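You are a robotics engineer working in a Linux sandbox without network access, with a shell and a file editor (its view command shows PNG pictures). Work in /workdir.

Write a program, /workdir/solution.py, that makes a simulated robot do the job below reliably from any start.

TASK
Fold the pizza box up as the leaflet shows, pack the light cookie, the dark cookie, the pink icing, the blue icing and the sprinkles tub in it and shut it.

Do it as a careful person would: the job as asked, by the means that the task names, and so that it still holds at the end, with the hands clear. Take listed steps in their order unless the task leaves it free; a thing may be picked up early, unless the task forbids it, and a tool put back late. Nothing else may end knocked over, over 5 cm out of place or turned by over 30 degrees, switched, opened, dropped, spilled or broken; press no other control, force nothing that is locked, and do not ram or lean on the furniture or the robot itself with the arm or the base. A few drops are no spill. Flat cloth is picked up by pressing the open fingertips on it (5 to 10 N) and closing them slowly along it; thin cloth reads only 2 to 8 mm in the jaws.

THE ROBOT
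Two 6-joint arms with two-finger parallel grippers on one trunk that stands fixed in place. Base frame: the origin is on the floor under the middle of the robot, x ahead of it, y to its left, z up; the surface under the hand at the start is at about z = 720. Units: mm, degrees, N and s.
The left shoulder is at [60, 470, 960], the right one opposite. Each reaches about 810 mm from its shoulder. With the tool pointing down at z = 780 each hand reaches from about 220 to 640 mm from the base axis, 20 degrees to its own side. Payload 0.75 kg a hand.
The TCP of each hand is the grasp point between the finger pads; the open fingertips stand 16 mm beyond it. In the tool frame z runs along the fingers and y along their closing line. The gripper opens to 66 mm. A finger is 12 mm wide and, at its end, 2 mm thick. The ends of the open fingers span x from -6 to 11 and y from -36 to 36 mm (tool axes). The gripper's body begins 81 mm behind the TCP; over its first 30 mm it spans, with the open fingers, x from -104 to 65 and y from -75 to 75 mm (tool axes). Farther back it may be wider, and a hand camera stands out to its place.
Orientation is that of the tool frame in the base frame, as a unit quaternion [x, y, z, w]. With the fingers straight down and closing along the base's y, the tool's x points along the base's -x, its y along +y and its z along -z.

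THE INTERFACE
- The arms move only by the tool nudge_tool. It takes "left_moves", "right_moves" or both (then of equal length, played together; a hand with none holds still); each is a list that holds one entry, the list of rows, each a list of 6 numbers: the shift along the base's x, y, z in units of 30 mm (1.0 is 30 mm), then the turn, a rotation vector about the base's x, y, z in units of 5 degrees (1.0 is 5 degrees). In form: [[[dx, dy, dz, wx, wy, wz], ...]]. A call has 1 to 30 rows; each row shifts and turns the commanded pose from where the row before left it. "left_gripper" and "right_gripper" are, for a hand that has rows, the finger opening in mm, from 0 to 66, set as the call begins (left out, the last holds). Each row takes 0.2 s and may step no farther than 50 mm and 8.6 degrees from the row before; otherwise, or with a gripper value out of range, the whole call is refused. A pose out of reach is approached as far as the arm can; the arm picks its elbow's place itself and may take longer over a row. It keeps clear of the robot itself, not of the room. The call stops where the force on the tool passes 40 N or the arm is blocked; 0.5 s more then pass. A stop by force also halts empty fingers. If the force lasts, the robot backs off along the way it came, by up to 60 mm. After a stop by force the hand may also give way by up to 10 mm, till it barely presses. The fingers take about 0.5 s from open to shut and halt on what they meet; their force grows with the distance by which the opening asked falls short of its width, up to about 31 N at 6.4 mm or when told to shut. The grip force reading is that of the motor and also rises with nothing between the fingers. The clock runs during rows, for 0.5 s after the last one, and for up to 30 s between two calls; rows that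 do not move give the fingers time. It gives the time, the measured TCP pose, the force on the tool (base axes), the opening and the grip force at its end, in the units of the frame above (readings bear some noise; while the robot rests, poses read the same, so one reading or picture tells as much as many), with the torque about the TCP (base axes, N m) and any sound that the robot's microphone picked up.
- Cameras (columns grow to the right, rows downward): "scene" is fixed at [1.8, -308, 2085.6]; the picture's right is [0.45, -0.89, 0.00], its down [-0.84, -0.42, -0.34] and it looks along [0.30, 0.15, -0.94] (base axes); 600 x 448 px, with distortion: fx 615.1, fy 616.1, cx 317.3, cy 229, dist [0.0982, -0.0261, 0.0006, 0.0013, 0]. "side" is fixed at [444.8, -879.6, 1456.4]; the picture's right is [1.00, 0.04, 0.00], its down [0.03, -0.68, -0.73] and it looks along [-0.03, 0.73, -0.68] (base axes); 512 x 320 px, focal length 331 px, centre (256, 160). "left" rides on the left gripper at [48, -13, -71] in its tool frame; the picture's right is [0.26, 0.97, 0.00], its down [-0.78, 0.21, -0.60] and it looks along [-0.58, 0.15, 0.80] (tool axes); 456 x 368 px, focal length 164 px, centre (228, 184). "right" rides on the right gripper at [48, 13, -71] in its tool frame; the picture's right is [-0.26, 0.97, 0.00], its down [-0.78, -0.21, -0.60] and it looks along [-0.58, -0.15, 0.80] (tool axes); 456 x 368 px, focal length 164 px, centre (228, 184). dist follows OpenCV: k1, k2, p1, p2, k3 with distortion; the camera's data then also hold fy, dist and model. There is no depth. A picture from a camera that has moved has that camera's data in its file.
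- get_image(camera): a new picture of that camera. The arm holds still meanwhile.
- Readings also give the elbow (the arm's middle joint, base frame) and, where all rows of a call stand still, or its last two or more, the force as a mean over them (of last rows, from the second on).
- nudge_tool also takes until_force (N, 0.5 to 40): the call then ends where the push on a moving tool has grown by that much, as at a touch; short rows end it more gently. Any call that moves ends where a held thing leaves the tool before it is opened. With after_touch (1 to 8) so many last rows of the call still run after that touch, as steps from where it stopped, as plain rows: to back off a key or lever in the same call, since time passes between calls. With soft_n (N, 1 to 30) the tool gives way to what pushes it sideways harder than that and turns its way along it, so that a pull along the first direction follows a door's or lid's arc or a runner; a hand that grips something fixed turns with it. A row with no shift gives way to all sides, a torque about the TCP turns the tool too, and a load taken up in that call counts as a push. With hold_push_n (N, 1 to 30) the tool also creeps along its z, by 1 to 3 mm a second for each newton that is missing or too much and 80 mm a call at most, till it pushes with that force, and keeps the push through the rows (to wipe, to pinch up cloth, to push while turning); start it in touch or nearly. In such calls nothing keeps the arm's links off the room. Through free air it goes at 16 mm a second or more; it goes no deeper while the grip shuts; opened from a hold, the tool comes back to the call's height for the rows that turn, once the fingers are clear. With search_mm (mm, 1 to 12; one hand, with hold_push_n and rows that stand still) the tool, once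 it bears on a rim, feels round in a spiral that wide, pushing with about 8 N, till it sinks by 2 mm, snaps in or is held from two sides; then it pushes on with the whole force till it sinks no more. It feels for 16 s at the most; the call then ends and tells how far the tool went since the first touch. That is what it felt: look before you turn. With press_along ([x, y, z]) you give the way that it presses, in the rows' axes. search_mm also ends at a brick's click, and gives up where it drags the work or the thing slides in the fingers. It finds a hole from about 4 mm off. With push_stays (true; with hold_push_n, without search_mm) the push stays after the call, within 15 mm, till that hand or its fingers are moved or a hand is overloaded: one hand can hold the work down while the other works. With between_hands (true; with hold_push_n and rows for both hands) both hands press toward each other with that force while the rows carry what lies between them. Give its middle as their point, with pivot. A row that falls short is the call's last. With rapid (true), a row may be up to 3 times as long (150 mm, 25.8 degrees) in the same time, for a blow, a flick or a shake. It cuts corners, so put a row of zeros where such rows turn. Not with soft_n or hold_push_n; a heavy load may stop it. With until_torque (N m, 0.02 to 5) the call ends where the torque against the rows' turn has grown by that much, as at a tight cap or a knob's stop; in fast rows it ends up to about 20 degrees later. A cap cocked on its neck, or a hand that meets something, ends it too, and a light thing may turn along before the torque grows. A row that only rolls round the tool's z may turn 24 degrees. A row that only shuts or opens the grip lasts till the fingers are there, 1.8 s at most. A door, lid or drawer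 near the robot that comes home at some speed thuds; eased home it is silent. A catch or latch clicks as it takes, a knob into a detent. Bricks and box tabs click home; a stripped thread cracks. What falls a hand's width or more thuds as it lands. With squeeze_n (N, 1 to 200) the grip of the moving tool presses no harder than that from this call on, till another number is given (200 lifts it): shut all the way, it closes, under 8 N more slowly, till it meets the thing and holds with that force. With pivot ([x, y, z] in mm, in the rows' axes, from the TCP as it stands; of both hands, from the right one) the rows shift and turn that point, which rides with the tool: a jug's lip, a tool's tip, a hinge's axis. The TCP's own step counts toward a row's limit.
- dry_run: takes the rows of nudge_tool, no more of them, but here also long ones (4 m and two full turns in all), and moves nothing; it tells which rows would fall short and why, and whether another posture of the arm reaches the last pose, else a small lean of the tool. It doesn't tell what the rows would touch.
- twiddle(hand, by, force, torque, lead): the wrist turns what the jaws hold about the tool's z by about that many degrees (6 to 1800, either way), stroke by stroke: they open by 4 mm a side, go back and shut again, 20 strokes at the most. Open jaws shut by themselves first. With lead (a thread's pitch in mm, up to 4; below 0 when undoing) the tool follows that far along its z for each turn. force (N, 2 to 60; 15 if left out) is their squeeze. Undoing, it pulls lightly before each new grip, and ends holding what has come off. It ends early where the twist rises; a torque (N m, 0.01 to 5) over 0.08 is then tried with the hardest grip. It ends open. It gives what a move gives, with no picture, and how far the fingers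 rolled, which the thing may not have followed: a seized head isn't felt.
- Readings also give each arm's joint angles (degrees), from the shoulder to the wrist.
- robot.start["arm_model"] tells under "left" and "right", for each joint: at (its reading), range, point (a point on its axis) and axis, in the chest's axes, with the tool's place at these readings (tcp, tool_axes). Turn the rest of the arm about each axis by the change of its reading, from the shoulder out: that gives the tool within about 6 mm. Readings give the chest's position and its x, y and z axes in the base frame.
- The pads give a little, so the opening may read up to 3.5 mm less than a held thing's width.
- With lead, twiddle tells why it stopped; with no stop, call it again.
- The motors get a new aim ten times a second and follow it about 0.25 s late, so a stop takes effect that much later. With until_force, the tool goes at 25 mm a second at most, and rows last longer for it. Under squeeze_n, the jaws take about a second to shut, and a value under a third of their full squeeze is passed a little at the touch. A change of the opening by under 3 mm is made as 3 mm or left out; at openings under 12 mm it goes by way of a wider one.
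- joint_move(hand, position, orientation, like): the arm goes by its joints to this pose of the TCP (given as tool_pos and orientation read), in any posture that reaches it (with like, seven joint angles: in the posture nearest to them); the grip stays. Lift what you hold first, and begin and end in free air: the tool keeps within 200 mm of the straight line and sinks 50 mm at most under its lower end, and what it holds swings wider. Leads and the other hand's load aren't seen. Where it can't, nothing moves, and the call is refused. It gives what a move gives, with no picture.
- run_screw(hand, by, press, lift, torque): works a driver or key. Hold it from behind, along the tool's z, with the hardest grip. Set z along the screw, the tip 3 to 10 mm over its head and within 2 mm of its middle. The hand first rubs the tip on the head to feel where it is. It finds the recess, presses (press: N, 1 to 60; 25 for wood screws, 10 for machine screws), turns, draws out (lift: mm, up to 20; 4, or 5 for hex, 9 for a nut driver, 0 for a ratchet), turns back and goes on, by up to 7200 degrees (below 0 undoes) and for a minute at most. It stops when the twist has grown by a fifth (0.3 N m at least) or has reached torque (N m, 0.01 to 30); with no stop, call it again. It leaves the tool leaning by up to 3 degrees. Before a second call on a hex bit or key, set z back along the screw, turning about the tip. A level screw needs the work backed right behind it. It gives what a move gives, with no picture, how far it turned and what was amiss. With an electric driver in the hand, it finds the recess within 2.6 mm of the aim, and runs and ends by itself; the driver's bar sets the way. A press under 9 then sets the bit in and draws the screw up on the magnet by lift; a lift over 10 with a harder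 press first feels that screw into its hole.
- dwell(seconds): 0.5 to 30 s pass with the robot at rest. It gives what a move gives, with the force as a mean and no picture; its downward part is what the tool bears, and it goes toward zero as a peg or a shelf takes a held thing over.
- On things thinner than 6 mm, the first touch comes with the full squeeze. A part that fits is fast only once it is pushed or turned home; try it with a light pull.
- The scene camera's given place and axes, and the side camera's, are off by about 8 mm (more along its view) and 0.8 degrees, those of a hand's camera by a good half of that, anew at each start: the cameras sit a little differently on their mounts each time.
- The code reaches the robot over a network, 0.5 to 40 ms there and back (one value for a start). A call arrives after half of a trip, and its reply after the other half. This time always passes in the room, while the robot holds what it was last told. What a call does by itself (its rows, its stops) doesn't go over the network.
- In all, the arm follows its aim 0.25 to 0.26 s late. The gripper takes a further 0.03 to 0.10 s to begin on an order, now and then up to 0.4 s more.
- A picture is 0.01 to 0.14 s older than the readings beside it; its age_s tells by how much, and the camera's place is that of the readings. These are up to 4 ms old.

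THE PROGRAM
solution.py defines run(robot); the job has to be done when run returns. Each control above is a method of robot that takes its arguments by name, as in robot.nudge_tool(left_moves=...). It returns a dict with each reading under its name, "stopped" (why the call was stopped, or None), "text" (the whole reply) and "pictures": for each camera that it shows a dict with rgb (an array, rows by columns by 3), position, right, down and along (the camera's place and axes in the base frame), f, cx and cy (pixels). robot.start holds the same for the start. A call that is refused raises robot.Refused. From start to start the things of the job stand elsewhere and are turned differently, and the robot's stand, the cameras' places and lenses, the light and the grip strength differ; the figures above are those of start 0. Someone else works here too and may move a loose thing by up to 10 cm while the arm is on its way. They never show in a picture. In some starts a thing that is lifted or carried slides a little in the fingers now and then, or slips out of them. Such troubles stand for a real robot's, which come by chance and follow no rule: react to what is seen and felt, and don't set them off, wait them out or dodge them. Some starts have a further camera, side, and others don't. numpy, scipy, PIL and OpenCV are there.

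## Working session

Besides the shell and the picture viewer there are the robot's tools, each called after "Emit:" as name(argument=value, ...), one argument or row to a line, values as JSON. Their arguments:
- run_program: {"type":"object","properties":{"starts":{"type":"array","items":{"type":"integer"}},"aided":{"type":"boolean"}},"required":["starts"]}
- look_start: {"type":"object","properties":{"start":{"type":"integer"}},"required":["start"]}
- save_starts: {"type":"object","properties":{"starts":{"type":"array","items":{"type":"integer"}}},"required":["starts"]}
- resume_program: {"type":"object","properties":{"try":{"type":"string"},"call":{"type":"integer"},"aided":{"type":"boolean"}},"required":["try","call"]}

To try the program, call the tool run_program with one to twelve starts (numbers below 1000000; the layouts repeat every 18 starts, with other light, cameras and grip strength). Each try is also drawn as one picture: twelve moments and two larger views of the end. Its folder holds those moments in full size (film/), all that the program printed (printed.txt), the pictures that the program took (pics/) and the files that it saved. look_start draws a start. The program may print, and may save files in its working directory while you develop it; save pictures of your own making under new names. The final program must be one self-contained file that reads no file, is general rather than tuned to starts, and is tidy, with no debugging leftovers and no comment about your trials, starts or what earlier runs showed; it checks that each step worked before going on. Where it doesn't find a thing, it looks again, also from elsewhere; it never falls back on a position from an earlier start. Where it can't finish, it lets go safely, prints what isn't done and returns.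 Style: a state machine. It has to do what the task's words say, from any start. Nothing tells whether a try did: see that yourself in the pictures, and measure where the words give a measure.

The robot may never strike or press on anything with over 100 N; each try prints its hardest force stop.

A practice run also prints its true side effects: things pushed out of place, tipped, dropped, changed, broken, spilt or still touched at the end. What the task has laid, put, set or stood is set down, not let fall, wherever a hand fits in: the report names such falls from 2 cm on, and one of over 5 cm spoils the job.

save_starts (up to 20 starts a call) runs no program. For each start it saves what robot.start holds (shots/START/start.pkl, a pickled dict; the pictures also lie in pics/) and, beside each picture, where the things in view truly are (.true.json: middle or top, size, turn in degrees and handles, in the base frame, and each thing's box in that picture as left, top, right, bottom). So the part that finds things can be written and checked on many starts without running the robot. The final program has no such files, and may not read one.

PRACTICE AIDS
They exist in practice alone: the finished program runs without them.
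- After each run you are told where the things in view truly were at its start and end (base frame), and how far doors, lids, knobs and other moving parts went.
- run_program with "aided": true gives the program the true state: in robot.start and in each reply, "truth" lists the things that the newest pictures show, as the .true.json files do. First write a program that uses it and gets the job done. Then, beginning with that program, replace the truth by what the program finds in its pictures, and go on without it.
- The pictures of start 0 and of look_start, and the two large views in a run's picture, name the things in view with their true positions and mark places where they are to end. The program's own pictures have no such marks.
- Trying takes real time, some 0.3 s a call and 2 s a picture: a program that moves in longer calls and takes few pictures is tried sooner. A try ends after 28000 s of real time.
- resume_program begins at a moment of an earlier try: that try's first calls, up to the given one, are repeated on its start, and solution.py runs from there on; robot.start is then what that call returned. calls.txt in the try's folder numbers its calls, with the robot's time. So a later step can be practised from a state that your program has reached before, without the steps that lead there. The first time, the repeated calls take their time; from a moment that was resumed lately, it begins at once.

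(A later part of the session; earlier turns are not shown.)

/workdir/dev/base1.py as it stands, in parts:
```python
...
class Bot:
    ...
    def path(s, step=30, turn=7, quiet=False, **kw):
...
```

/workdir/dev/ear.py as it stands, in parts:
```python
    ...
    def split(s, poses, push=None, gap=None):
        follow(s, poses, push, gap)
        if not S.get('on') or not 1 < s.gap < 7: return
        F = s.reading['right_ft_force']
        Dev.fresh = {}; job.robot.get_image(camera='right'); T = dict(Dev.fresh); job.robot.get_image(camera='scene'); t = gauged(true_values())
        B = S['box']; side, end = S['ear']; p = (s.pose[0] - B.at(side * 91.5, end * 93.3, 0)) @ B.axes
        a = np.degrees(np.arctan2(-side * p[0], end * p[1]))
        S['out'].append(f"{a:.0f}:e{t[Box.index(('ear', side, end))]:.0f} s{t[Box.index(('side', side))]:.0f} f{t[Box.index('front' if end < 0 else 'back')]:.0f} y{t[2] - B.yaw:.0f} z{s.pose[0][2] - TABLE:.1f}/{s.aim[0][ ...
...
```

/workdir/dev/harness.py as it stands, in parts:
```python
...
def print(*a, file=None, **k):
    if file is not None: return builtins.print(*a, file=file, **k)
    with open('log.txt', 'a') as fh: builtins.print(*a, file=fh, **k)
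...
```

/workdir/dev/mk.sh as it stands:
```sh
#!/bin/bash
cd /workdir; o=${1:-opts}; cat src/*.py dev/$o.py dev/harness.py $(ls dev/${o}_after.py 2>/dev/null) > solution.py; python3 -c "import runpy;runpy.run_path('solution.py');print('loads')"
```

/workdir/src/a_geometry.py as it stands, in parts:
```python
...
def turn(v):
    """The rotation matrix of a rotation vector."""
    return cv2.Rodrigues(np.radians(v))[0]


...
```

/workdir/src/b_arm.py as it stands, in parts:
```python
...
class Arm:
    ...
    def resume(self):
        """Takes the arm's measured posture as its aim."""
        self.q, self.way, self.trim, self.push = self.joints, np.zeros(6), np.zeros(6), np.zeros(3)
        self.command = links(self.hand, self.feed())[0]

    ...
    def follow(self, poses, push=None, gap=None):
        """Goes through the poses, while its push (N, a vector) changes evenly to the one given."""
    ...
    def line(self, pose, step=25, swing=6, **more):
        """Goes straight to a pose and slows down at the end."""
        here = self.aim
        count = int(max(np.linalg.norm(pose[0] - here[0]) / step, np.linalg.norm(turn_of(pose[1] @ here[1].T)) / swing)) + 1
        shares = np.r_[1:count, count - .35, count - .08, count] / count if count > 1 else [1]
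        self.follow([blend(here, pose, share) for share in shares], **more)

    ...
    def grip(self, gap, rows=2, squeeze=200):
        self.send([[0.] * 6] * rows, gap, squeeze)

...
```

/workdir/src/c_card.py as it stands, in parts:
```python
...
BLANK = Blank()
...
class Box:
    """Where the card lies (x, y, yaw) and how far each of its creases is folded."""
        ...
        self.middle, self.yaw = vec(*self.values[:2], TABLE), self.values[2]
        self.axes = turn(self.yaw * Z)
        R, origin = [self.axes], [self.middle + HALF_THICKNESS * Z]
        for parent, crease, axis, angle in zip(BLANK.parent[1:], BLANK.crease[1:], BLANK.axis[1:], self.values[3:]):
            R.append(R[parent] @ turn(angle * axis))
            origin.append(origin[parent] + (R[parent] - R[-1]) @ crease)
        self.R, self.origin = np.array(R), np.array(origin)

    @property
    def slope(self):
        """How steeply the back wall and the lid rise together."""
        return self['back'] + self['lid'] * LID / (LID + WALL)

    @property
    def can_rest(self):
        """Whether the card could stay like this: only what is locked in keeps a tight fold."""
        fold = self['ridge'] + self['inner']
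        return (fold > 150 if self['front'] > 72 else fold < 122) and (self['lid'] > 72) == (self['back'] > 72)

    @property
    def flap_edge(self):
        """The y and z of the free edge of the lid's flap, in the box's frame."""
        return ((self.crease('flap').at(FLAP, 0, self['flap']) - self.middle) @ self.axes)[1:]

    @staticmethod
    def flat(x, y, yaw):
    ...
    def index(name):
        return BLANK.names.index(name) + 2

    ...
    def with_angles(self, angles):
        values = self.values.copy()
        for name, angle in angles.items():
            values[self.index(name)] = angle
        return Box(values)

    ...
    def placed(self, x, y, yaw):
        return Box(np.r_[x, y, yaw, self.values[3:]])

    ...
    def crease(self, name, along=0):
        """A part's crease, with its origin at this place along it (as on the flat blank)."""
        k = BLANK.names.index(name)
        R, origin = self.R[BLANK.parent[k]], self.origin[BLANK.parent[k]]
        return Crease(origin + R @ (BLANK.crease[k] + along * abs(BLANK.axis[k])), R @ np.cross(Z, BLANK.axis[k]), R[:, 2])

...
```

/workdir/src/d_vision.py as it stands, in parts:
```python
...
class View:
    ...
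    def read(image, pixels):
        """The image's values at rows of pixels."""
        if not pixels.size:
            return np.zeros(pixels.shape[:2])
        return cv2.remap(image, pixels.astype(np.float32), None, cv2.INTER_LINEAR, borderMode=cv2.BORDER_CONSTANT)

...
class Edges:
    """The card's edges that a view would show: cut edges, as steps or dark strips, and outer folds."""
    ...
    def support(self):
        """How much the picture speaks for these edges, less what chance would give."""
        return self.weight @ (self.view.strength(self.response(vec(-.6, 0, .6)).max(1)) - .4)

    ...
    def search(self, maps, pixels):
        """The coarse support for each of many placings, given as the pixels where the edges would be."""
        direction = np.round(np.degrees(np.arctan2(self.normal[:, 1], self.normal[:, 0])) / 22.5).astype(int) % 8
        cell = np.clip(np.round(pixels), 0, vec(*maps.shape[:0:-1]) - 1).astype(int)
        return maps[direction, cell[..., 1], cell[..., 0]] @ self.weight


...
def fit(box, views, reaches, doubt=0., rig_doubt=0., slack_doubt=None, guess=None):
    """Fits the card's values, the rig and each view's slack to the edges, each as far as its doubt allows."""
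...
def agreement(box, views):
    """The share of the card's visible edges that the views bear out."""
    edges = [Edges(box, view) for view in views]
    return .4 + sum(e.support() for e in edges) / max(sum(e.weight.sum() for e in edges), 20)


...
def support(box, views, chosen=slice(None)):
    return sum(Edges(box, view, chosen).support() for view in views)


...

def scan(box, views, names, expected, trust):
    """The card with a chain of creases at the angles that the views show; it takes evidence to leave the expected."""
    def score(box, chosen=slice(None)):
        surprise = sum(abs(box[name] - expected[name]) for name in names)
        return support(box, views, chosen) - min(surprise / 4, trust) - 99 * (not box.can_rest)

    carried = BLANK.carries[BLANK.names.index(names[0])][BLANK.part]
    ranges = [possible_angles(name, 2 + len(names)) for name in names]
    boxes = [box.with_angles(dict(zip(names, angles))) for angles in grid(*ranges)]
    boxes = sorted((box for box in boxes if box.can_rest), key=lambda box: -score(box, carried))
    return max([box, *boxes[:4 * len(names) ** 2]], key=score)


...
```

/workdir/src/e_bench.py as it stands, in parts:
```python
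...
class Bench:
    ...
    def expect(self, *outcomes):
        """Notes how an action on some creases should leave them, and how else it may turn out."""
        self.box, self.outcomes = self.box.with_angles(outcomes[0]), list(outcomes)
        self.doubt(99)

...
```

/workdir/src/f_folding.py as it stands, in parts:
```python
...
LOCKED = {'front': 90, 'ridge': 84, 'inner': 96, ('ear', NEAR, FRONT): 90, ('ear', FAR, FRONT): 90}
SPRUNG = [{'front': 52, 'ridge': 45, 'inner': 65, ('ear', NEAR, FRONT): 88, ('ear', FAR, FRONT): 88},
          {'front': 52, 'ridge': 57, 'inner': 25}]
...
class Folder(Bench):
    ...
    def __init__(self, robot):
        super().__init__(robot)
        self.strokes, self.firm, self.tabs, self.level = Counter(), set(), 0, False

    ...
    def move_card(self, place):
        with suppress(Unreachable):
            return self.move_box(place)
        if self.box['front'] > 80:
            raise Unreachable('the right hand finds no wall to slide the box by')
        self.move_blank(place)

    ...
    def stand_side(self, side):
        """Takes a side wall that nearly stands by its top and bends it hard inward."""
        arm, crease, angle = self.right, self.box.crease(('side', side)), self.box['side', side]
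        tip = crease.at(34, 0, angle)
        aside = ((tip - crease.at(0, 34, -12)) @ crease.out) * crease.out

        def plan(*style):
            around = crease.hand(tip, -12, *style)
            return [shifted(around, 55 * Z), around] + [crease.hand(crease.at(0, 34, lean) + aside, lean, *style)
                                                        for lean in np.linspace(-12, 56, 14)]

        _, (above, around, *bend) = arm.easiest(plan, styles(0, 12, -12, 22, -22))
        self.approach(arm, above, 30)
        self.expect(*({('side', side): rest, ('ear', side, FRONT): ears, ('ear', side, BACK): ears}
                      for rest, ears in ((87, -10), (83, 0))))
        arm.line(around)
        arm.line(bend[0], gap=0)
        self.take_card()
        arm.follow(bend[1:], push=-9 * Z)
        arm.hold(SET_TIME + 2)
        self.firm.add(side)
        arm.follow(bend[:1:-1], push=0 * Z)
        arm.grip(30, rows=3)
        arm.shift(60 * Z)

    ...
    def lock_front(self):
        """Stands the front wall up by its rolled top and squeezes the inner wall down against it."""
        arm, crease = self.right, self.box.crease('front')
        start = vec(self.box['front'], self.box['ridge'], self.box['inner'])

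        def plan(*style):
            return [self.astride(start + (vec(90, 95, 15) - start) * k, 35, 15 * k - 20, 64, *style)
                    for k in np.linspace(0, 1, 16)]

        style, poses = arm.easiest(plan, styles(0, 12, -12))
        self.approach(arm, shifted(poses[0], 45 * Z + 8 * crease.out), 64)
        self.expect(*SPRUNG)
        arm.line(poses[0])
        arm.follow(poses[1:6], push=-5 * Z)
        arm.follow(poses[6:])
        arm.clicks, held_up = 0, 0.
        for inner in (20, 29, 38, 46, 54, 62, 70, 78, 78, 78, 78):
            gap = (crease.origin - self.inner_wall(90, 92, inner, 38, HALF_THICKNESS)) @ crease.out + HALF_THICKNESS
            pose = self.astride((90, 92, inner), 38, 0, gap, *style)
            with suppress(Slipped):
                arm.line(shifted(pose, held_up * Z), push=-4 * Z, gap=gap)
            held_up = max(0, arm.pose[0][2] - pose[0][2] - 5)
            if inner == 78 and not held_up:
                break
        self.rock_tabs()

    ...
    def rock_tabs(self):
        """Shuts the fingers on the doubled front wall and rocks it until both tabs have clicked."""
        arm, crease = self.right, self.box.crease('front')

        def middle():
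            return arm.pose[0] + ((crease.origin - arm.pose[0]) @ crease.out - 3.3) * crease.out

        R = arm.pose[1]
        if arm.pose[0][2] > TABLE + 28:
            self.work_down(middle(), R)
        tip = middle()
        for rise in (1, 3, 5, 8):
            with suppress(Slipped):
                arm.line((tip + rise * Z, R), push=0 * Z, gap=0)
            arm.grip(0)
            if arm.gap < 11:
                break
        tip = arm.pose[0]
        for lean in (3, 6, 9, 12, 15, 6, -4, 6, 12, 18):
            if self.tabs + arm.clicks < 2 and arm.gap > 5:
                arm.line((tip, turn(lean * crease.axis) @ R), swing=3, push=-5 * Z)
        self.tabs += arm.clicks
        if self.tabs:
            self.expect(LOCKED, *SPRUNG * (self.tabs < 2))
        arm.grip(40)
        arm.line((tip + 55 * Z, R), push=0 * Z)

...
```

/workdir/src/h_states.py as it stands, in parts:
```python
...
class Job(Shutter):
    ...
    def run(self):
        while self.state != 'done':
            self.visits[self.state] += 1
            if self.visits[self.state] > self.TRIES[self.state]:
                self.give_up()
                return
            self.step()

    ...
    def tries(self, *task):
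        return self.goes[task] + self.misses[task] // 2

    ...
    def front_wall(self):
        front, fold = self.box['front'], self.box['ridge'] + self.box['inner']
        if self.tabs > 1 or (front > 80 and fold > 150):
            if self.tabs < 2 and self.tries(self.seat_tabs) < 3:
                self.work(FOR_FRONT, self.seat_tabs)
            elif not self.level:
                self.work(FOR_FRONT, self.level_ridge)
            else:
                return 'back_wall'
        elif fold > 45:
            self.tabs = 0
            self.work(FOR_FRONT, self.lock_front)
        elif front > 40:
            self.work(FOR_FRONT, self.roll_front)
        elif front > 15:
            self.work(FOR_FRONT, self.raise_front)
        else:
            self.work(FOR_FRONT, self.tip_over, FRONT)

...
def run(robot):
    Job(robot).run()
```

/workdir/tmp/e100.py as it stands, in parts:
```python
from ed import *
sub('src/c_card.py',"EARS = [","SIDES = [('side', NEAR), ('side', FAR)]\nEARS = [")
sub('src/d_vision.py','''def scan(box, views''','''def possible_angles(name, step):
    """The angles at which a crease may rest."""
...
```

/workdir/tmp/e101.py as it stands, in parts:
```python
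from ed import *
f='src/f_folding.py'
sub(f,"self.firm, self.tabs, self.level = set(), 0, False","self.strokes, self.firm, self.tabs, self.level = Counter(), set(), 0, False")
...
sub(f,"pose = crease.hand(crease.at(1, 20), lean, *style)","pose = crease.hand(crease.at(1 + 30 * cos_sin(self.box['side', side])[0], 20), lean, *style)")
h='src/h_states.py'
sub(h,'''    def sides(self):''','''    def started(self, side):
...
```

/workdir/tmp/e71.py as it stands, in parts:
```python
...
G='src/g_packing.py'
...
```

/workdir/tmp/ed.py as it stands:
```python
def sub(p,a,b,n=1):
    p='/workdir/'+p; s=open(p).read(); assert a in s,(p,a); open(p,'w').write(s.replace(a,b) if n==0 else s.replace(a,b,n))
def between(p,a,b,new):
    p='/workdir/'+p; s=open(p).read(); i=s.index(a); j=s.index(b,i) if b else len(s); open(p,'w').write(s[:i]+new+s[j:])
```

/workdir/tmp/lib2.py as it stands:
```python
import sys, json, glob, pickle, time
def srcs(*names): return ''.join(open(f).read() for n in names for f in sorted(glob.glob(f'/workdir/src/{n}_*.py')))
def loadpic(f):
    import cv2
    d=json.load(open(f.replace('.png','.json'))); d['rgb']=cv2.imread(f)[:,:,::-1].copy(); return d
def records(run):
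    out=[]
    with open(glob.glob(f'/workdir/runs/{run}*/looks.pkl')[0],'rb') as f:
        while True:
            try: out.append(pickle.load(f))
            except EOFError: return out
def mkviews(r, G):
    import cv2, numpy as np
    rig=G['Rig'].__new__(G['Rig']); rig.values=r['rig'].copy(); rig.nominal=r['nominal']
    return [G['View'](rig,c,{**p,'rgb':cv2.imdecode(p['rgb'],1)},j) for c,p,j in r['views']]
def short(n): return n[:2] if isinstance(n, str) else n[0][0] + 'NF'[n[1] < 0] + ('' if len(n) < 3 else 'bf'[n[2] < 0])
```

```bash
cd /workdir; cut -c1-170 runs/123_start220/log.txt
```

```text
restored 122_start220 742.7 front_wall
   moved [ 4 -5  1] err [0.5 0.1 0.1] fr=52(-1) ri=57(+3) in=17(-0) wF=0(+4)
805s#456 lock_front
813s#458 r [ 47 284 234] e [-2  3  4] F [-4  3 -3] g 64.0 66.1 0.1 fr=52? ri=57? in=17? eNf=88? eFf=88? d[-1  0  0] t0 z722.0
817s#462 r [  -1 -135   62] e [-1  0 -1] F [-3 -4  5] g  66.1 0.0 fr=52 ri=60 in=18 eNf=88 eFf=88 d[-1  0  0] t0 z722.0
819s#464 r [   0 -115   60] e [ 0 -2  0] F [-12  -8  -5] g  66.1 0.0 fr=62 ri=69 in=20 eNf=88 eFf=88 d[ 0 -3  0] t0 z722.0
821s#466 r [  0 -89  35] e [ 0 -1  0] F [-5 -3  7] g  66.1 0.0 fr=86 ri=87 in=28 eNf=94 eFf=95 d[ 0 -3  0] t0 z721.0
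822s#468 r [  0 -76  36] e [ 0  0 -1] F [-13  -6  -6] g 43.89087582198784 43.9 0.2 fr=56 ri=57 in=17 eNf=89 eFf=89 d[  3 -26   0] t0 z722.0
823s#470 r [  2 -77  30] e [ 2  1 -2] F [5 3 5] g 41.440893997371404 41.0 0.2 fr=52 ri=57 in=17 eNf=89 eFf=89 d[  3 -29   0] t0 z722.0
824s#472 r [  0 -79  25] e [ 0  0 -2] F [8 4 5] g 38.169849711377005 38.0 0.1 fr=52 ri=57 in=17 eNf=89 eFf=89 d[  3 -31   0] t0 z722.0
826s#474 r [  0 -82  21] e [ 0 -1 -1] F [9 4 5] g 34.63765973817875 34.9 0.0 fr=52 ri=57 in=17 eNf=89 eFf=89 d[  3 -31   0] t0 z722.0
827s#476 r [ -1 -83  17] e [-1 -1 -1] F [10  4  5] g 30.58886614904699 31.0 0.1 fr=52 ri=57 in=17 eNf=89 eFf=89 d[  3 -31   0] t0 z722.0
828s#478 r [  0 -85  15] e [ 0 -1 -1] F [9 3 5] g 26.10227410575977 25.9 0.0 fr=52 ri=56 in=17 eNf=89 eFf=89 d[  3 -31   0] t0 z722.0
829s#480 r [ -2 -87  13] e [-2  0  0] F [13  6  8] g 21.265210019016763 21.8 2.1 fr=48 ri=56 in=17 eNf=89 eFf=89 d[  3 -29  -1] t0 z722.0
830s#482 r [ -3 -88  14] e [-3  2  1] F [ 5  5 16] g 16.171821839187743 20.5 19.0 fr=48 ri=56 in=17 eNf=89 eFf=89 d[  3 -28  -1] t0 z722.0
832s#484 r [ -8 -88  18] e [-5  5  3] F [ 8  9 10] g 0.0 6.8 13.2 fr=75 ri=24 in=7 eNf=89 eFf=89 d[  6 -14  -1] t0 z722.0
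833s#486 r [ -8 -89  18] e [-5  4  4] F [ 7  8 10] g 0.0 6.5 12.1 fr=76 ri=23 in=7 eNf=89 eFf=89 d[  7 -13  -1] t0 z722.0
834s#488 r [-11 -90  19] e [-3 -1  1] F [-3 -2 -7] g  2.0 32.8 fr=90 ri=8 in=4 eNf=90 eFf=90 d[ 9 -6 -1] t0 z722.0
836s#490 r [-11 -90  19] e [-2 -1  0] F [-3 -2 -1] g 40.0 40.0 0.1 fr=57 ri=27 in=12 eNf=90 eFf=89 d[ 10 -13  -1] t0 z722.0
838s#492 r [ -9 -89  74] e [-1  0  0] F [ 2  1 -8] g  40.0 0.0 fr=53 ri=28 in=13 eNf=90 eFf=89 d[  9 -16  -1] t0 z722.0
   moved [  9 -16  -1] err [0.3 0.9 0.2] fr=52(-1) ri=28(+15) in=13(-14) eNf=90(-1) eFf=89(+1) eFb=90(+4) wF=0(+4)
844s#500 roll_front
Not done: front_wall, back_wall, wings, flap, packing, lid
894s#521 end front_wall cpu 19
```

```bash
cd /workdir && python3 - <<'E'
import sys; sys.path.insert(0,'tmp')
from ed import *
sub('src/f_folding.py',"""        arm.follow(poses[6:])
        arm.clicks, held_up = 0, 0.
""","""        arm.follow(poses[6:])
        arm.grip(48, rows=1)
        arm.clicks, held_up = 0, 0.
""")
E
dev/mk.sh o8
```

```text
loads
```

Emit:
resume_program(
  try="121_start220",
  call=470,
  aided=true,
)

```text
start 220: the program ran to its end; ended at 859 s after 65 calls; force stops 0; side effects: none; picture: runs/124_start220/film.png
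truly, at the start (base frame, mm): pizza box middle [411.0, -230.0, 721.0], turned 166.0 degrees; light cookie middle [283.0, 139.0, 732.0], turned -94.0 degrees; pizza box inside top [411.0, -231.0, 723.0], turned 166.0 degrees; dark cookie middle [290.0, 62.0, 732.0], turned -74.0 degrees; pink icing middle [369.0, 133.0, 735.0], turned -94.0 degrees; blue icing middle [375.0, 57.0, 735.0], turned -94.0 degrees; sprinkles tub middle [450.0, 90.0, 735.0], turned -94.0 degrees; teal party tray middle [362.0, 96.0, 725.0], turned -94.0 degrees; pizza box right side middle [299.0, -202.0, 721.0], turned to 0.0 degrees (shut 90.0, open 0.0); pizza box right front ear middle [329.0, -83.0, 721.0], turned to -0.0 degrees (shut 90.0, open 0.0); pizza box front wall middle [440.0, -113.0, 721.0], turned to -0.0 degrees (shut 90.0, open 0.0); pizza box wall top middle [447.0, -86.0, 721.0], turned to -0.0 degrees (shut 90.0, open 0.0); pizza box inner wall middle [453.0, -60.0, 721.0], turned to 0.0 degrees (shut 90.0, open 0.0); pizza box right back ear middle [270.0, -318.0, 721.0], turned to 0.0 degrees (shut 90.0, open 0.0); pizza box back wall middle [382.0, -347.0, 721.0], turned to -0.0 degrees (shut 90.0, open 0.0); pizza box left side middle [523.0, -258.0, 721.0], turned to 0.0 degrees (shut 90.0, open 0.0)
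truly, at the end (base frame, mm): pizza box middle [415.0, -399.0, 722.0], turned -175.0 degrees; light cookie middle [283.0, 139.0, 732.0], turned -94.0 degrees; pizza box inside top [415.0, -400.0, 723.0], turned -175.0 degrees; dark cookie middle [290.0, 62.0, 732.0], turned -74.0 degrees; pink icing middle [369.0, 133.0, 735.0], turned -94.0 degrees; blue icing middle [375.0, 57.0, 735.0], turned -94.0 degrees; sprinkles tub middle [450.0, 90.0, 735.0], turned -94.0 degrees; pizza box lid middle [437.0, -634.0, 721.0], turned to 0.0 degrees (shut 90.0, open 0.0); pizza box right lid wing middle [332.0, -647.0, 722.0], turned to 0.5 degrees (shut 90.0, open 0.0); pizza box lid flap middle [447.0, -744.0, 722.0], turned to 0.0 degrees (shut 90.0, open 0.0); pizza box right back ear middle [359.0, -498.0, 746.0], turned to 88.8 degrees (shut 90.0, open 0.0); pizza box left lid wing middle [543.0, -627.0, 722.0], turned to 0.5 degrees (shut 90.0, open 0.0); pizza box back wall middle [426.0, -519.0, 722.0], turned to -0.0 degrees (shut 90.0, open 0.0); pizza box left back ear middle [488.0, -485.0, 746.0], turned to 90.0 degrees (shut 90.0, open 0.0); pizza box right side middle [323.0, -407.0, 746.0], turned to 88.9 degrees (shut 90.0, open 0.0); teal party tray middle [362.0, 96.0, 725.0], turned -94.0 degrees
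truly, parts that move: pizza box right side turns from 90 (shut) to 0 (open) degrees: 0 at the start, 0 to 91.3 on the way, 88.9 at the end; pizza box right front ear turns from 90 (shut) to 0 (open) degrees: -0 at the start, -0 to 93.2 on the way, 89.6 at the end; pizza box front wall turns from 90 (shut) to 0 (open) degrees: -0 at the start, -0 to 90.5 on the way, 89.5 at the end; pizza box wall top turns from 90 (shut) to 0 (open) degrees: -0 at the start, -0 to 97.5 on the way, 79.7 at the end; pizza box inner wall turns from 90 (shut) to 0 (open) degrees: 0 at the start, 0 to 106.1 on the way, 99.3 at the end; pizza box right back ear turns from 90 (shut) to 0 (open) degrees: 0 at the start, 0 to 89 on the way, 88.8 at the end; pizza box back wall turns from 90 (shut) to 0 (open) degrees: -0 at the start, -0 to -0 on the way, -0 at the end; pizza box left side turns from 90 (shut) to 0 (open) degrees: 0 at the start, 0 to 91.6 on the way, 88.8 at the end
```

```bash
cd /workdir; cut -c1-170 runs/124_start220/log.txt
```

```text
restored 122_start220 742.7 front_wall
   moved [ 4 -5  1] err [0.4 0.2 0.1] fr=52(-1) ri=57(+2) in=17(+0) wF=0(+4)
805s#456 lock_front
810s#458 r [ 47 283 233] e [-2  3  3] F [-2  1 -5] g 64.0 66.1 0.1 fr=52? ri=57? in=17? eNf=88? eFf=88? d[-1  0  0] t0 z722.0
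814s#462 r [  -1 -134   62] e [-1  0 -1] F [-2 -3  5] g  66.1 0.0 fr=52 ri=60 in=18 eNf=88 eFf=88 d[-1  0  0] t0 z722.0
815s#464 r [   0 -115   59] e [ 0 -1  0] F [-12  -8  -5] g  66.1 0.0 fr=60 ri=69 in=20 eNf=88 eFf=88 d[ 0 -4  0] t0 z722.0
818s#466 r [  0 -89  35] e [ 0 -1 -1] F [-5 -4  7] g  66.1 0.0 fr=85 ri=89 in=28 eNf=93 eFf=94 d[ 0 -4  0] t0 z721.0
819s#468 r [  0 -88  34] e [ 0  0 -1] F [-5 -1  8] g 48.0 48.1 0.6 fr=85 ri=88 in=32 eNf=92 eFf=93 d[-1  3  0] t0 z721.0
820s#470 r [  1 -76  36] e [ 1  0 -1] F [-13  -5  -6] g 43.890875821987834 44.6 1.5 fr=86 ri=88 in=31 eNf=91 eFf=91 d[ 0 -2  0] t1 z723.0
821s#472 r [  1 -77  31] e [ 1  0 -1] F [10  4  8] g 41.44089399737138 41.6 0.4 fr=86 ri=89 in=37 eNf=90 eFf=90 d[ 0 -3  0] t0 z721.0
822s#474 r [  0 -79  25] e [ 0  0 -1] F [11  5  7] g 38.16984971137699 38.9 0.6 fr=88 ri=96 in=36 eNf=90 eFf=90 d[ 1 -2  0] t0 z721.0
824s#476 r [ -1 -81  22] e [-1  0  0] F [-3 -1  1] g 34.6376597381787 33.1 0.9 fr=88 ri=97 in=43 eNf=90 eFf=90 d[ 1 -1  0] t0 z721.0
824s#476 STOP 1 (right hand): the held thing left the tool; the commanded pose is now the
824s#478 r [ -1 -83  19] e [-1  0  0] F [-7  0  9] g 30.588866149046993 29.9 1.8 fr=88 ri=98 in=50 eNf=90 eFf=90 d[ 1 -1 -1] t0 z721.0
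826s#480 r [  1 -84  14] e [ 1  1 -2] F [11  5  9] g 26.102274105759736 25.4 1.7 fr=89 ri=97 in=59 eNf=90 eFf=90 d[ 0 -2  0] t0 z721.0
827s#482 r [ -1 -86  14] e [-1  1  0] F [12  7 12] g 21.265210019016756 22.9 7.5 fr=89 ri=96 in=62 eNf=90 eFf=90 d[ 1 -1 -1] t0 z721.0
828s#484 r [ -3 -87  14] e [-3  3  1] F [13  8 16] g 16.171821839187675 21.1 19.4 fr=89 ri=92 in=70 eNf=90 eFf=90 d[ 2  0 -1] t0 z721.0
829s#486 r [ -3 -91  14] e [ 0  2 -1] F [12  6  8] g 0.0 18.0 22.8 fr=89 ri=82 in=84 eNf=90 eFf=90 d[ 2  2 -1] t0 z721.0
830s#488 r [ -2 -93  14] e [ 0  0 -1] F [7 3 6] g 0.0 8.3 31.4 fr=90 ri=74 in=106 eNf=90 eFf=90 d[ 2  0 -1] t0 z722.0
831s#490 r [ -1 -94  13] e [1 0 0] F [-13  -5  -2] g  8.5 31.3 fr=90 ri=77 in=104 eNf=90 eFf=90 d[ 2  0 -1] t0 z721.0
832s#492 r [ -1 -94  13] e [ 1  0 -1] F [-12  -5  -3] g  8.6 32.8 fr=90 ri=80 in=101 eNf=90 eFf=90 d[ 2  0 -1] t0 z721.0
832s#492 heard: click, click
834s#494 r [ -2 -94  14] e [1 0 0] F [-2 -1 -1] g 40.0 39.8 0.0 fr=90 ri=80 in=99 eNf=90 eFf=90 d[ 2  0 -1] t0 z722.0
836s#496 r [ -2 -93  68] e [ 1  0 -1] F [ 3  2 -9] g  39.8 0.0 fr=90 ri=80 in=99 eNf=90 eFf=90 d[ 2  0 -1] t0 z722.0
   moved [ 2  0 -1] err [0.4 0.1 0.1] fr=90(+1) ri=80(-32) in=99(+17) eNf=90(+1) eFf=90(+0) eFb=90(+4) wF=0(+4)
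842s#504 level_ridge
Not done: front_wall, back_wall, wings, flap, packing, lid
859s#513 end front_wall cpu 10
```

```bash
cd /workdir && cat > dev/o8.py <<'E'


USE_TRUTH, EXTRA, STOP_AT = False, False, "back_wall"
FROM = ('122_start220', 448)
LOUD = 'move_box tip_over raise_front roll_front lock_front seat_tabs level_ridge'.split()
PEEK = ('right', 'front', 'ridge', 'inner')
VERBOSE = {'lock_front': PEEK, 'roll_front': PEEK}
def MAIN(job):
    for a in (job.left, job.right): a.resume()
    job.box = job.box.placed(*(job.box.values[:3] + (4, -5, 1)))
    job.unsure = []; job.expect(*SPRUNG)
    job.TRIES['front_wall'] = 3
    job.run()
E
dev/mk.sh o8
```

```text
loads
```

Emit:
resume_program(
  try="121_start220",
  call=496,
  aided=true,
)

```text
start 220: the program ran to its end; ended at 944 s after 85 calls; force stops 0; side effects: none; picture: runs/125_start220/film.png
truly, at the start (base frame, mm): pizza box middle [411.0, -230.0, 721.0], turned 166.0 degrees; light cookie middle [283.0, 139.0, 732.0], turned -94.0 degrees; pizza box inside top [411.0, -231.0, 723.0], turned 166.0 degrees; dark cookie middle [290.0, 62.0, 732.0], turned -74.0 degrees; pink icing middle [369.0, 133.0, 735.0], turned -94.0 degrees; blue icing middle [375.0, 57.0, 735.0], turned -94.0 degrees; sprinkles tub middle [450.0, 90.0, 735.0], turned -94.0 degrees; teal party tray middle [362.0, 96.0, 725.0], turned -94.0 degrees; pizza box right side middle [299.0, -202.0, 721.0], turned to 0.0 degrees (shut 90.0, open 0.0); pizza box right front ear middle [329.0, -83.0, 721.0], turned to -0.0 degrees (shut 90.0, open 0.0); pizza box front wall middle [440.0, -113.0, 721.0], turned to -0.0 degrees (shut 90.0, open 0.0); pizza box wall top middle [447.0, -86.0, 721.0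], turned to -0.0 degrees (shut 90.0, open 0.0); pizza box inner wall middle [453.0, -60.0, 721.0], turned to 0.0 degrees (shut 90.0, open 0.0); pizza box right back ear middle [270.0, -318.0, 721.0], turned to 0.0 degrees (shut 90.0, open 0.0); pizza box back wall middle [382.0, -347.0, 721.0], turned to -0.0 degrees (shut 90.0, open 0.0); pizza box left side middle [523.0, -258.0, 721.0], turned to 0.0 degrees (shut 90.0, open 0.0)
truly, at the end (base frame, mm): pizza box middle [418.0, -408.0, 722.0], turned -175.0 degrees; light cookie middle [283.0, 139.0, 732.0], turned -94.0 degrees; pizza box inside top [418.0, -409.0, 723.0], turned -175.0 degrees; dark cookie middle [290.0, 62.0, 732.0], turned -74.0 degrees; pink icing middle [369.0, 133.0, 735.0], turned -94.0 degrees; blue icing middle [375.0, 57.0, 735.0], turned -94.0 degrees; sprinkles tub middle [450.0, 90.0, 735.0], turned -94.0 degrees; pizza box lid middle [436.0, -643.0, 721.0], turned to 0.1 degrees (shut 90.0, open 0.0); pizza box right lid wing middle [331.0, -655.0, 722.0], turned to 0.5 degrees (shut 90.0, open 0.0); pizza box lid flap middle [445.0, -754.0, 722.0], turned to 0.0 degrees (shut 90.0, open 0.0); pizza box right back ear middle [360.0, -506.0, 746.0], turned to 88.6 degrees (shut 90.0, open 0.0); pizza box left lid wing middle [542.0, -638.0, 722.0], turned to 0.5 degrees (shut 90.0, open 0.0); pizza box back wall middle [427.0, -528.0, 722.0], turned to -0.1 degrees (shut 90.0, open 0.0); pizza box left back ear middle [490.0, -495.0, 746.0], turned to 89.8 degrees (shut 90.0, open 0.0); pizza box right side middle [326.0, -415.0, 746.0], turned to 89.3 degrees (shut 90.0, open 0.0); teal party tray middle [362.0, 96.0, 725.0], turned -94.0 degrees
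truly, parts that move: pizza box right side turns from 90 (shut) to 0 (open) degrees: 0 at the start, 0 to 92 on the way, 89.3 at the end; pizza box right front ear turns from 90 (shut) to 0 (open) degrees: -0 at the start, -0 to 96.8 on the way, 89.6 at the end; pizza box front wall turns from 90 (shut) to 0 (open) degrees: -0 at the start, -0 to 90.5 on the way, 89.5 at the end; pizza box wall top turns from 90 (shut) to 0 (open) degrees: -0 at the start, -0 to 93.7 on the way, 79.2 at the end; pizza box inner wall turns from 90 (shut) to 0 (open) degrees: 0 at the start, 0 to 109.6 on the way, 99.8 at the end; pizza box right back ear turns from 90 (shut) to 0 (open) degrees: 0 at the start, 0 to 89 on the way, 88.6 at the end; pizza box back wall turns from 90 (shut) to 0 (open) degrees: -0 at the start, -0.1 to -0 on the way, -0.1 at the end; pizza box left side turns from 90 (shut) to 0 (open) degrees: 0 at the start, 0 to 92 on the way, 89.2 at the end
```

```bash
cd /workdir; cut -c1-130 runs/125_start220/log.txt
```

```text
restored 122_start220 742.7 front_wall
   moved [  4 -12  -1] err [0.4 0.7 0.2] fr=52(+37) ri=33(+52) in=13(+91) eNf=90(+1) eFf=89(+3) eFb=90(+4) wF=0(+4)
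842s#456 seat_tabs
   moved [0 2 0] err [ 0.4 -0.   0.2] fr=40(-1) ri=33(-35) in=13(+42) eNf=90(+3) eFf=89(+3) wF=0(+4)
871s#472 lock_front
893s#474 r [ 45 277 237] e [-3  4  7] F [-4  3 -1] g 64.0 66.1 0.1 fr=40? ri=33? in=13? d[-1  0  0] t0 z722.0
894s#476 r [ 48 274 271] e [1 1 1] F [ 2  0 -7] g  66.1 0.1 fr=40? ri=33? in=13? d[-1  0  0] t0 z722.0
898s#480 r [   0 -171   61] e [ 0 -1  1] F [-3 -4  6] g  66.1 0.0 fr=23 ri=54 in=19 d[0 0 0] t0 z722.0
899s#482 r [   0 -136   69] e [ 0 -1  1] F [-13  -9  -3] g  66.1 0.1 fr=43 ri=63 in=22 d[-1  0  0] t0 z722.0
902s#484 r [  0 -89  36] e [ 0 -1  1] F [-2 -3 12] g  66.1 0.0 fr=79 ri=78 in=39 d[-1  0  0] t0 z721.0
903s#486 r [ -1 -87  36] e [-1  1  1] F [-1 -1 13] g 48.0 48.6 2.3 fr=80 ri=76 in=43 d[-1  7  0] t0 z721.0
904s#488 r [  0 -76  36] e [ 0  0 -1] F [-13  -5  -7] g 43.89087582198781 44.3 1.4 fr=88 ri=77 in=41 d[ 0 -1  0] t0 z722.0
905s#490 r [  0 -76  29] e [ 0  1 -2] F [8 3 7] g 41.440893997371354 41.2 0.2 fr=88 ri=86 in=40 d[ 1 -2 -1] t0 z721.0
906s#492 r [ -2 -79  25] e [-2  0 -1] F [11  5  8] g 38.169849711377026 38.3 1.2 fr=87 ri=88 in=46 d[ 1 -1 -1] t0 z722.0
908s#494 r [ -2 -81  22] e [-2  0  0] F [11  5  9] g 34.63765973817872 33.7 0.7 fr=88 ri=88 in=52 d[ 1 -1 -1] t0 z722.0
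908s#496 r [ -3 -82  19] e [-3  0  0] F [11  6  8] g 30.588866149046982 30.1 1.2 fr=88 ri=90 in=58 d[ 1 -1 -1] t0 z722.0
909s#498 r [ -3 -84  16] e [-3  1  0] F [8 4 6] g 26.102274105759758 26.6 1.6 fr=88 ri=94 in=60 d[ 1 -1 -1] t0 z721.0
911s#500 r [ -4 -86  15] e [-4  1  2] F [-4 -1  1] g 21.26521001901676 19.8 27.0 fr=89 ri=90 in=72 d[ 2 -2 -1] t0 z721.0
911s#500 STOP 1 (right hand): the held thing left the tool; the commanded pose is now the
911s#502 r [ -4 -86  15] e [-4  4  3] F [-5  4 16] g 16.17182183918775 20.0 16.8 fr=89 ri=89 in=73 d[ 2 -2 -1] t0 z721.0
912s#504 r [ -3 -93  17] e [1 0 1] F [ 2  2 -8] g 0.0 8.6 21.6 fr=90 ri=71 in=110 d[ 1  0 -1] t0 z722.0
913s#506 r [ -4 -94  18] e [ 0 -1  1] F [ 2  0 -8] g 0.0 8.5 20.2 fr=90 ri=71 in=109 d[ 1  0 -1] t0 z723.0
915s#508 r [ -3 -93  16] e [ 1  1 -1] F [-11  -5  -5] g  8.5 20.6 fr=90 ri=74 in=106 d[ 1  0 -1] t0 z722.0
915s#510 r [ -2 -93  16] e [ 2  1 -2] F [-13  -5  -5] g  9.0 22.7 fr=90 ri=78 in=103 d[1 0 0] t0 z722.0
917s#512 r [ -2 -94  17] e [1 0 0] F [-12  -5  -3] g  9.4 32.9 fr=90 ri=80 in=101 d[ 1  0 -1] t1 z722.0
917s#512 heard: click, click
918s#514 r [ -2 -93  17] e [1 1 0] F [ 0 -1  0] g 40.0 40.3 0.1 fr=90 ri=79 in=100 d[ 1  0 -1] t0 z722.0
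920s#516 r [ -3 -94  72] e [ 1  1 -1] F [ 2  1 -8] g  40.3 0.0 fr=90 ri=79 in=100 d[ 1  0 -1] t0 z722.0
   moved [ 1  0 -1] err [0.6 0.4 0.2] fr=90(+1) ri=79(-32) in=100(+16) eNf=90(+2) eFf=90(+0) wF=0(+4)
926s#524 level_ridge
Not done: front_wall, back_wall, wings, flap, packing, lid
944s#533 end front_wall cpu 42
```

```bash
cd /workdir && cat > tmp/t85.py <<'E'
from lib2 import *
exec(srcs('a','b','c','d'))
np.set_printoptions(suppress=True,precision=0,linewidth=200)
C=['front','ridge','inner']
for run in sys.argv[1:]:
  for r in records(run):
    if r['kind']!='look' or 'inner' not in r['names']: continue
    views=mkviews(r,globals()); T=Box(r['truth']); G=Box(r['got']); E=Box(r['expected'])
    doubt=np.r_[30,30,10,np.full(len(BLANK.names)-1,.7)]
    out=[]
    for b in (T,G):
        b=fit(G.with_angles({n:b[n] for n in C}),views,(3,2,1.5),doubt)
        ch=BLANK.carries[BLANK.names.index('front')][BLANK.part]
        out.append(f"{[round(b[n]) for n in C]} sup {support(b,views):.0f} chain {[ (round(Edges(b,v,ch).support()),round(Edges(b,v,ch).weight.sum())) for v in views]} ag {agreement(b,views):.2f}")
    print(run,'exp',[round(E[n]) for n in C]); print('  T',out[0]); print('  G',out[1])
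E
cd tmp && python3 t85.py 125 124 123; cat ov.py | head -30
```

```text
125 exp [52, 45, 65]
  T [52, 34, 13] sup 235 chain [(10, 17), (16, 38), (10, 28)] ag 0.76
  G [88, 85, 103] sup 278 chain [(23, 60), (20, 73), (32, 86)] ag 0.77
125 exp [90, 84, 96]
  T [40, 33, 13] sup 221 chain [(9, 16), (8, 38), (4, 43)] ag 0.74
  G [39, -2, 54] sup 236 chain [(9, 16), (12, 38), (17, 60)] ag 0.76
125 exp [90, 84, 96]
  T [90, 79, 100] sup 279 chain [(3, 28), (31, 71), (22, 54)] ag 0.83
  G [90, 47, 116] sup 287 chain [(9, 54), (28, 62), (22, 56)] ag 0.83
124 exp [52, 58, 18]
  T [52, 57, 18] sup 273 chain [(19, 40), (19, 34), (27, 64)] ag 0.82
  G [51, 59, 18] sup 273 chain [(19, 40), (19, 34), (28, 64)] ag 0.82
124 exp [90, 84, 96]
  T [90, 80, 99] sup 274 chain [(7, 28), (32, 72), (21, 54)] ag 0.82
  G [90, 48, 117] sup 280 chain [(17, 54), (26, 60), (22, 56)] ag 0.82
123 exp [52, 58, 18]
  T [52, 57, 18] sup 271 chain [(19, 41), (19, 34), (26, 64)] ag 0.82
  G [51, 60, 17] sup 273 chain [(19, 41), (19, 34), (28, 64)] ag 0.82
123 exp [52, 45, 65]
  T [52, 28, 13] sup 246 chain [(10, 18), (14, 33), (12, 40)] ag 0.77
  G [51, 43, -1] sup 253 chain [(11, 28), (13, 32), (19, 57)] ag 0.76
from lib2 import *
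import os
exec(srcs('a','b','c','d'))
def overlay(r,boxes,size=300,zoom=float(os.environ.get("ZM",2.2)),centre=(0,float(os.environ.get("CY",-90)),30)):
    V=mkviews(r,globals()); row=[]
    for v in V:
        c=v.project(Box(r['truth']).at(*centre)); z=zoom*(1.9 if v.camera=='scene' else 1)
        M=np.array([[z,0,size/2-z*c[0]],[0,z,size/2-z*c[1]]])
        im=cv2.warpAffine(v.rgb,M,(size,size),flags=cv2.INTER_CUBIC)[:,:,::-1].copy()
        for b,col in zip(boxes,((0,160,0),(0,0,255))):
            if b is None: continue
            for p in Edges(Box(b),v).pixel: cv2.circle(im,tuple(np.round(M[:,:2]@p+M[:,2]).astype(int)),1,col,-1)
        row.append(im)
    return np.hstack(row)
if __name__=='__main__':
    rows=[]
    for a in sys.argv[1:]:
        run,c=a.split('#'); r=[x for x in records(run) if x['calls']==int(c) and x['kind']=='look'][0]
        rows+=[overlay(r,[None]),overlay(r,[r['truth'],r['got']])]
    cv2.imwrite('ov.png',np.vstack(rows))
```

```bash
cd /workdir && python3 - <<'E'
import glob,re,collections
C=collections.Counter(); ex=collections.defaultdict(list)
for f in sorted(glob.glob('runs/*/log.txt')):
    if int(f.split('/')[1][:3])<60: continue
    L=open(f).read().split('\n')
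    for i,l in enumerate(L):
        m=re.search(r'#\d+ (lock_front|seat_tabs)',l)
        if m:
            n=0; fr=None
            for k in L[i+1:]:
                if 'heard' in k: n+=k.count('click')
                if k.startswith('   moved'):
                    a=re.search(r'fr=(-?\d+)\(([-+]\d+)\) ri=(-?\d+)\(([-+]\d+)\) in=(-?\d+)\(([-+]\d+)\)',k); fr=a and a.groups(); break
            if fr:
                key=(m.group(1),n,'true '+('up' if int(fr[0])>80 else 'sprung'),'seen '+('up' if int(fr[0])+int(fr[1])>80 else 'sprung')); C[key]+=1; ex[key].append((f.split('/')[1],fr))
for k,v in sorted(C.items()): print(k,v,[ (a,)+b for a,b in ex[k][-7:]] if k[1]!=2 or 'sprung' in k[2]+k[3] else '')
E
```

```text
('lock_front', 0, 'true sprung', 'seen sprung') 32 [('066_start7', '52', '-3', '26', '+17', '66', '-16'), ('066_start7', '52', '-2', '26', '+15', '66', '-14'), ('066_start7', '52', '-2', '26', '+15', '71', '-14'), ('066_start7', '52', '-2', '25', '+13', '71', '-11'), ('066_start7', '52', '-2', '26', '+17', '71', '-15'), ('077_start3', '52', '+0', '28', '+12', '14', '-11'), ('123_start220', '52', '-1', '28', '+15', '13', '-14')]
('lock_front', 2, 'true up', 'seen up') 80 
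('seat_tabs', 0, 'true sprung', 'seen sprung') 1 [('125_start220', '40', '-1', '33', '-35', '13', '+42')]
('seat_tabs', 0, 'true sprung', 'seen up') 7 [('063_start6', '53', '+41', '24', '+59', '15', '+87'), ('063_start6', '41', '+57', '24', '+59', '15', '+88'), ('063_start6', '41', '+56', '24', '+62', '15', '+84'), ('063_start6', '40', '+56', '24', '+62', '15', '+84'), ('063_start6', '40', '+56', '24', '+62', '15', '+83'), ('063_start6', '40', '+56', '24', '+62', '15', '+83'), ('063_start6', '40', '+56', '24', '+61', '15', '+85')]
```

```bash
cd /workdir && python3 - <<'E'
import sys; sys.path.insert(0,'tmp')
from ed import *
sub('src/c_card.py','''    @property
    def can_rest(self):
        """Whether the card could stay like this: only what is locked in keeps a tight fold."""
        fold = self['ridge'] + self['inner']
        return (fold > 150 if self['front'] > 72 else fold < 122) and (self['lid'] > 72) == (self['back'] > 72)
''','''    @property
    def locked(self):
        return self['front'] > 72

    @property
    def can_rest(self):
        """Whether the card could stay like this: only what is locked in keeps a tight fold."""
        fold = self['ridge'] + self['inner']
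        return (fold > 150 if self.locked else fold < 122) and (self['lid'] > 72) == (self['back'] > 72)
''')
sub('src/d_vision.py','''    """The card with a chain of creases at the angles that the views show; it takes evidence to leave the expected."""
    def score(box, chosen=slice(None)):
        surprise = sum(abs(box[name] - expected[name]) for name in names)
        return support(box, views, chosen) - min(surprise / 4, trust) - 99 * (not box.can_rest)
''','''    """The card with a chain of creases at the angles that the views show; it takes evidence to leave the expected.

    A locked front wall looks much like the ears alone, so only the clicks of its tabs tell whether it is locked.
    """
    def possible(box):
        return box.can_rest and box.locked == expected.locked

    def score(box, chosen=slice(None)):
        surprise = sum(abs(box[name] - expected[name]) for name in names)
        return support(box, views, chosen) - min(surprise / 4, trust) - 99 * (not possible(box))
''')
sub('src/d_vision.py',"sorted((box for box in boxes if box.can_rest), key","sorted(filter(possible, boxes), key")
F='src/f_folding.py'
sub(F,"self.strokes, self.firm, self.tabs, self.level = Counter(), set(), 0, False","self.strokes, self.firm, self.level = Counter(), set(), False")
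sub(F,"if self.box['front'] > 80:\n            raise Unreachable","if self.box.locked:\n            raise Unreachable")
sub(F,"""        arm.line(around)
        arm.clicks = 0
""","""        arm.line(around)
""")
sub(F,"""        for lean in (3, 6, 9, 12, 15, 6, -4, 6, 12, 18):
            if self.tabs + arm.clicks < 2 and arm.gap > 5:
                arm.line((tip, turn(lean * crease.axis) @ R), swing=3, push=-5 * Z)
        self.tabs += arm.clicks
        if self.tabs:
            self.expect(LOCKED, *SPRUNG * (self.tabs < 2))
""","""        for lean in (3, 6, 9, 12, 15, 6, -4, 6, 12, 18):
            if arm.clicks < 2 and arm.gap > 5:
                with suppress(Slipped):
                    arm.line((tip, turn(lean * crease.axis) @ R), swing=3, push=-5 * Z)
        if arm.clicks:
            self.expect(LOCKED, *SPRUNG * (arm.clicks < 2))
""")
H='src/h_states.py'
sub(H,"""        front, fold = self.box['front'], self.box['ridge'] + self.box['inner']
        if self.tabs > 1 or (front > 80 and fold > 150):
            if self.tabs < 2 and self.tries(self.seat_tabs) < 3:""","""        front, fold, tabs = self.box['front'], self.box['ridge'] + self.box['inner'], self.right.clicks
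        if tabs > 1 or self.box.locked:
            if tabs < 2 and self.tries(self.seat_tabs) < 3:""")
sub(H,"""        elif fold > 45:
            self.tabs = 0
""","""        elif fold > (30 if self.tries(self.lock_front) else 45):
""")
E
grep -n "clicks\|tabs" src/*.py
sed -i "s/    job.TRIES\['front_wall'\] = 3/    job.TRIES['front_wall'] = 5; job.goes[job.lock_front,] = 1/" dev/o8.py; dev/mk.sh o8
```

```text
src/b_arm.py:91:        self.longer, self.clicks = 0., 0
src/b_arm.py:163:        self.clicks += sum(line.count('click') for line in reading['text'].splitlines() if line.startswith('heard'))
src/d_vision.py:271:    A locked front wall looks much like the ears alone, so only the clicks of its tabs tell whether it is locked.
src/f_folding.py:321:        arm.clicks, held_up = 0, 0.
src/f_folding.py:330:        self.rock_tabs()
src/f_folding.py:332:    def seat_tabs(self):
src/f_folding.py:340:        self.rock_tabs()
src/f_folding.py:355:    def rock_tabs(self):
src/f_folding.py:356:        """Shuts the fingers on the doubled front wall and rocks it until both tabs have clicked."""
src/f_folding.py:374:            if arm.clicks < 2 and arm.gap > 5:
src/f_folding.py:377:        if arm.clicks:
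src/f_folding.py:378:            self.expect(LOCKED, *SPRUNG * (arm.clicks < 2))
src/h_states.py:116:        front, fold, tabs = self.box['front'], self.box['ridge'] + self.box['inner'], self.right.clicks
src/h_states.py:117:        if tabs > 1 or self.box.locked:
src/h_states.py:118:            if tabs < 2 and self.tries(self.seat_tabs) < 3:
src/h_states.py:119:                self.work(FOR_FRONT, self.seat_tabs)
loads
```

Emit:
resume_program(
  try="121_start220",
  call=496,
  aided=true,
)

```text
start 220: the program ran to its end; ended at 962 s after 142 calls; force stops 0; side effects: none; picture: runs/126_start220/film.png
truly, at the start (base frame, mm): pizza box middle [411.0, -230.0, 721.0], turned 166.0 degrees; light cookie middle [283.0, 139.0, 732.0], turned -94.0 degrees; pizza box inside top [411.0, -231.0, 723.0], turned 166.0 degrees; dark cookie middle [290.0, 62.0, 732.0], turned -74.0 degrees; pink icing middle [369.0, 133.0, 735.0], turned -94.0 degrees; blue icing middle [375.0, 57.0, 735.0], turned -94.0 degrees; sprinkles tub middle [450.0, 90.0, 735.0], turned -94.0 degrees; teal party tray middle [362.0, 96.0, 725.0], turned -94.0 degrees; pizza box right side middle [299.0, -202.0, 721.0], turned to 0.0 degrees (shut 90.0, open 0.0); pizza box right front ear middle [329.0, -83.0, 721.0], turned to -0.0 degrees (shut 90.0, open 0.0); pizza box front wall middle [440.0, -113.0, 721.0], turned to -0.0 degrees (shut 90.0, open 0.0); pizza box wall top middle [447.0, -86.0, 721.0], turned to -0.0 degrees (shut 90.0, open 0.0); pizza box inner wall middle [453.0, -60.0, 721.0], turned to 0.0 degrees (shut 90.0, open 0.0); pizza box right back ear middle [270.0, -318.0, 721.0], turned to 0.0 degrees (shut 90.0, open 0.0); pizza box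 back wall middle [382.0, -347.0, 721.0], turned to -0.0 degrees (shut 90.0, open 0.0); pizza box left side middle [523.0, -258.0, 721.0], turned to 0.0 degrees (shut 90.0, open 0.0)
truly, at the end (base frame, mm): pizza box middle [408.0, -387.0, 722.0], turned -174.0 degrees; light cookie middle [283.0, 139.0, 732.0], turned -94.0 degrees; pizza box inside top [408.0, -388.0, 723.0], turned -174.0 degrees; dark cookie middle [290.0, 62.0, 732.0], turned -74.0 degrees; pink icing middle [369.0, 133.0, 735.0], turned -94.0 degrees; blue icing middle [375.0, 57.0, 735.0], turned -94.0 degrees; sprinkles tub middle [450.0, 90.0, 735.0], turned -94.0 degrees; pizza box lid flap middle [446.0, -732.0, 722.0], turned to 0.1 degrees (shut 90.0, open 0.0); pizza box lid middle [434.0, -621.0, 721.0], turned to 0.0 degrees (shut 90.0, open 0.0); pizza box right lid wing middle [329.0, -636.0, 722.0], turned to 0.5 degrees (shut 90.0, open 0.0); pizza box left lid wing middle [540.0, -613.0, 722.0], turned to 0.5 degrees (shut 90.0, open 0.0); pizza box right back ear middle [354.0, -487.0, 746.0], turned to 88.6 degrees (shut 90.0, open 0.0); pizza box back wall middle [421.0, -507.0, 722.0], turned to -0.1 degrees (shut 90.0, open 0.0); pizza box left back ear middle [483.0, -472.0, 746.0], turned to 89.8 degrees (shut 90.0, open 0.0); teal party tray middle [362.0, 96.0, 725.0], turned -94.0 degrees; pizza box right side middle [317.0, -397.0, 746.0], turned to 89.4 degrees (shut 90.0, open 0.0)
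truly, parts that move: pizza box right side turns from 90 (shut) to 0 (open) degrees: 0 at the start, 0 to 90.8 on the way, 89.4 at the end; pizza box right front ear turns from 90 (shut) to 0 (open) degrees: -0 at the start, -0 to 91.9 on the way, 89.6 at the end; pizza box front wall turns from 90 (shut) to 0 (open) degrees: -0 at the start, -0 to 90.5 on the way, 89.5 at the end; pizza box wall top turns from 90 (shut) to 0 (open) degrees: -0 at the start, -0 to 97.3 on the way, 80.4 at the end; pizza box inner wall turns from 90 (shut) to 0 (open) degrees: 0 at the start, 0 to 108.7 on the way, 98.7 at the end; pizza box right back ear turns from 90 (shut) to 0 (open) degrees: 0 at the start, 0 to 88.8 on the way, 88.6 at the end; pizza box back wall turns from 90 (shut) to 0 (open) degrees: -0 at the start, -0.1 to 0.1 on the way, -0.1 at the end; pizza box left side turns from 90 (shut) to 0 (open) degrees: 0 at the start, 0 to 90.8 on the way, 89.4 at the end
```

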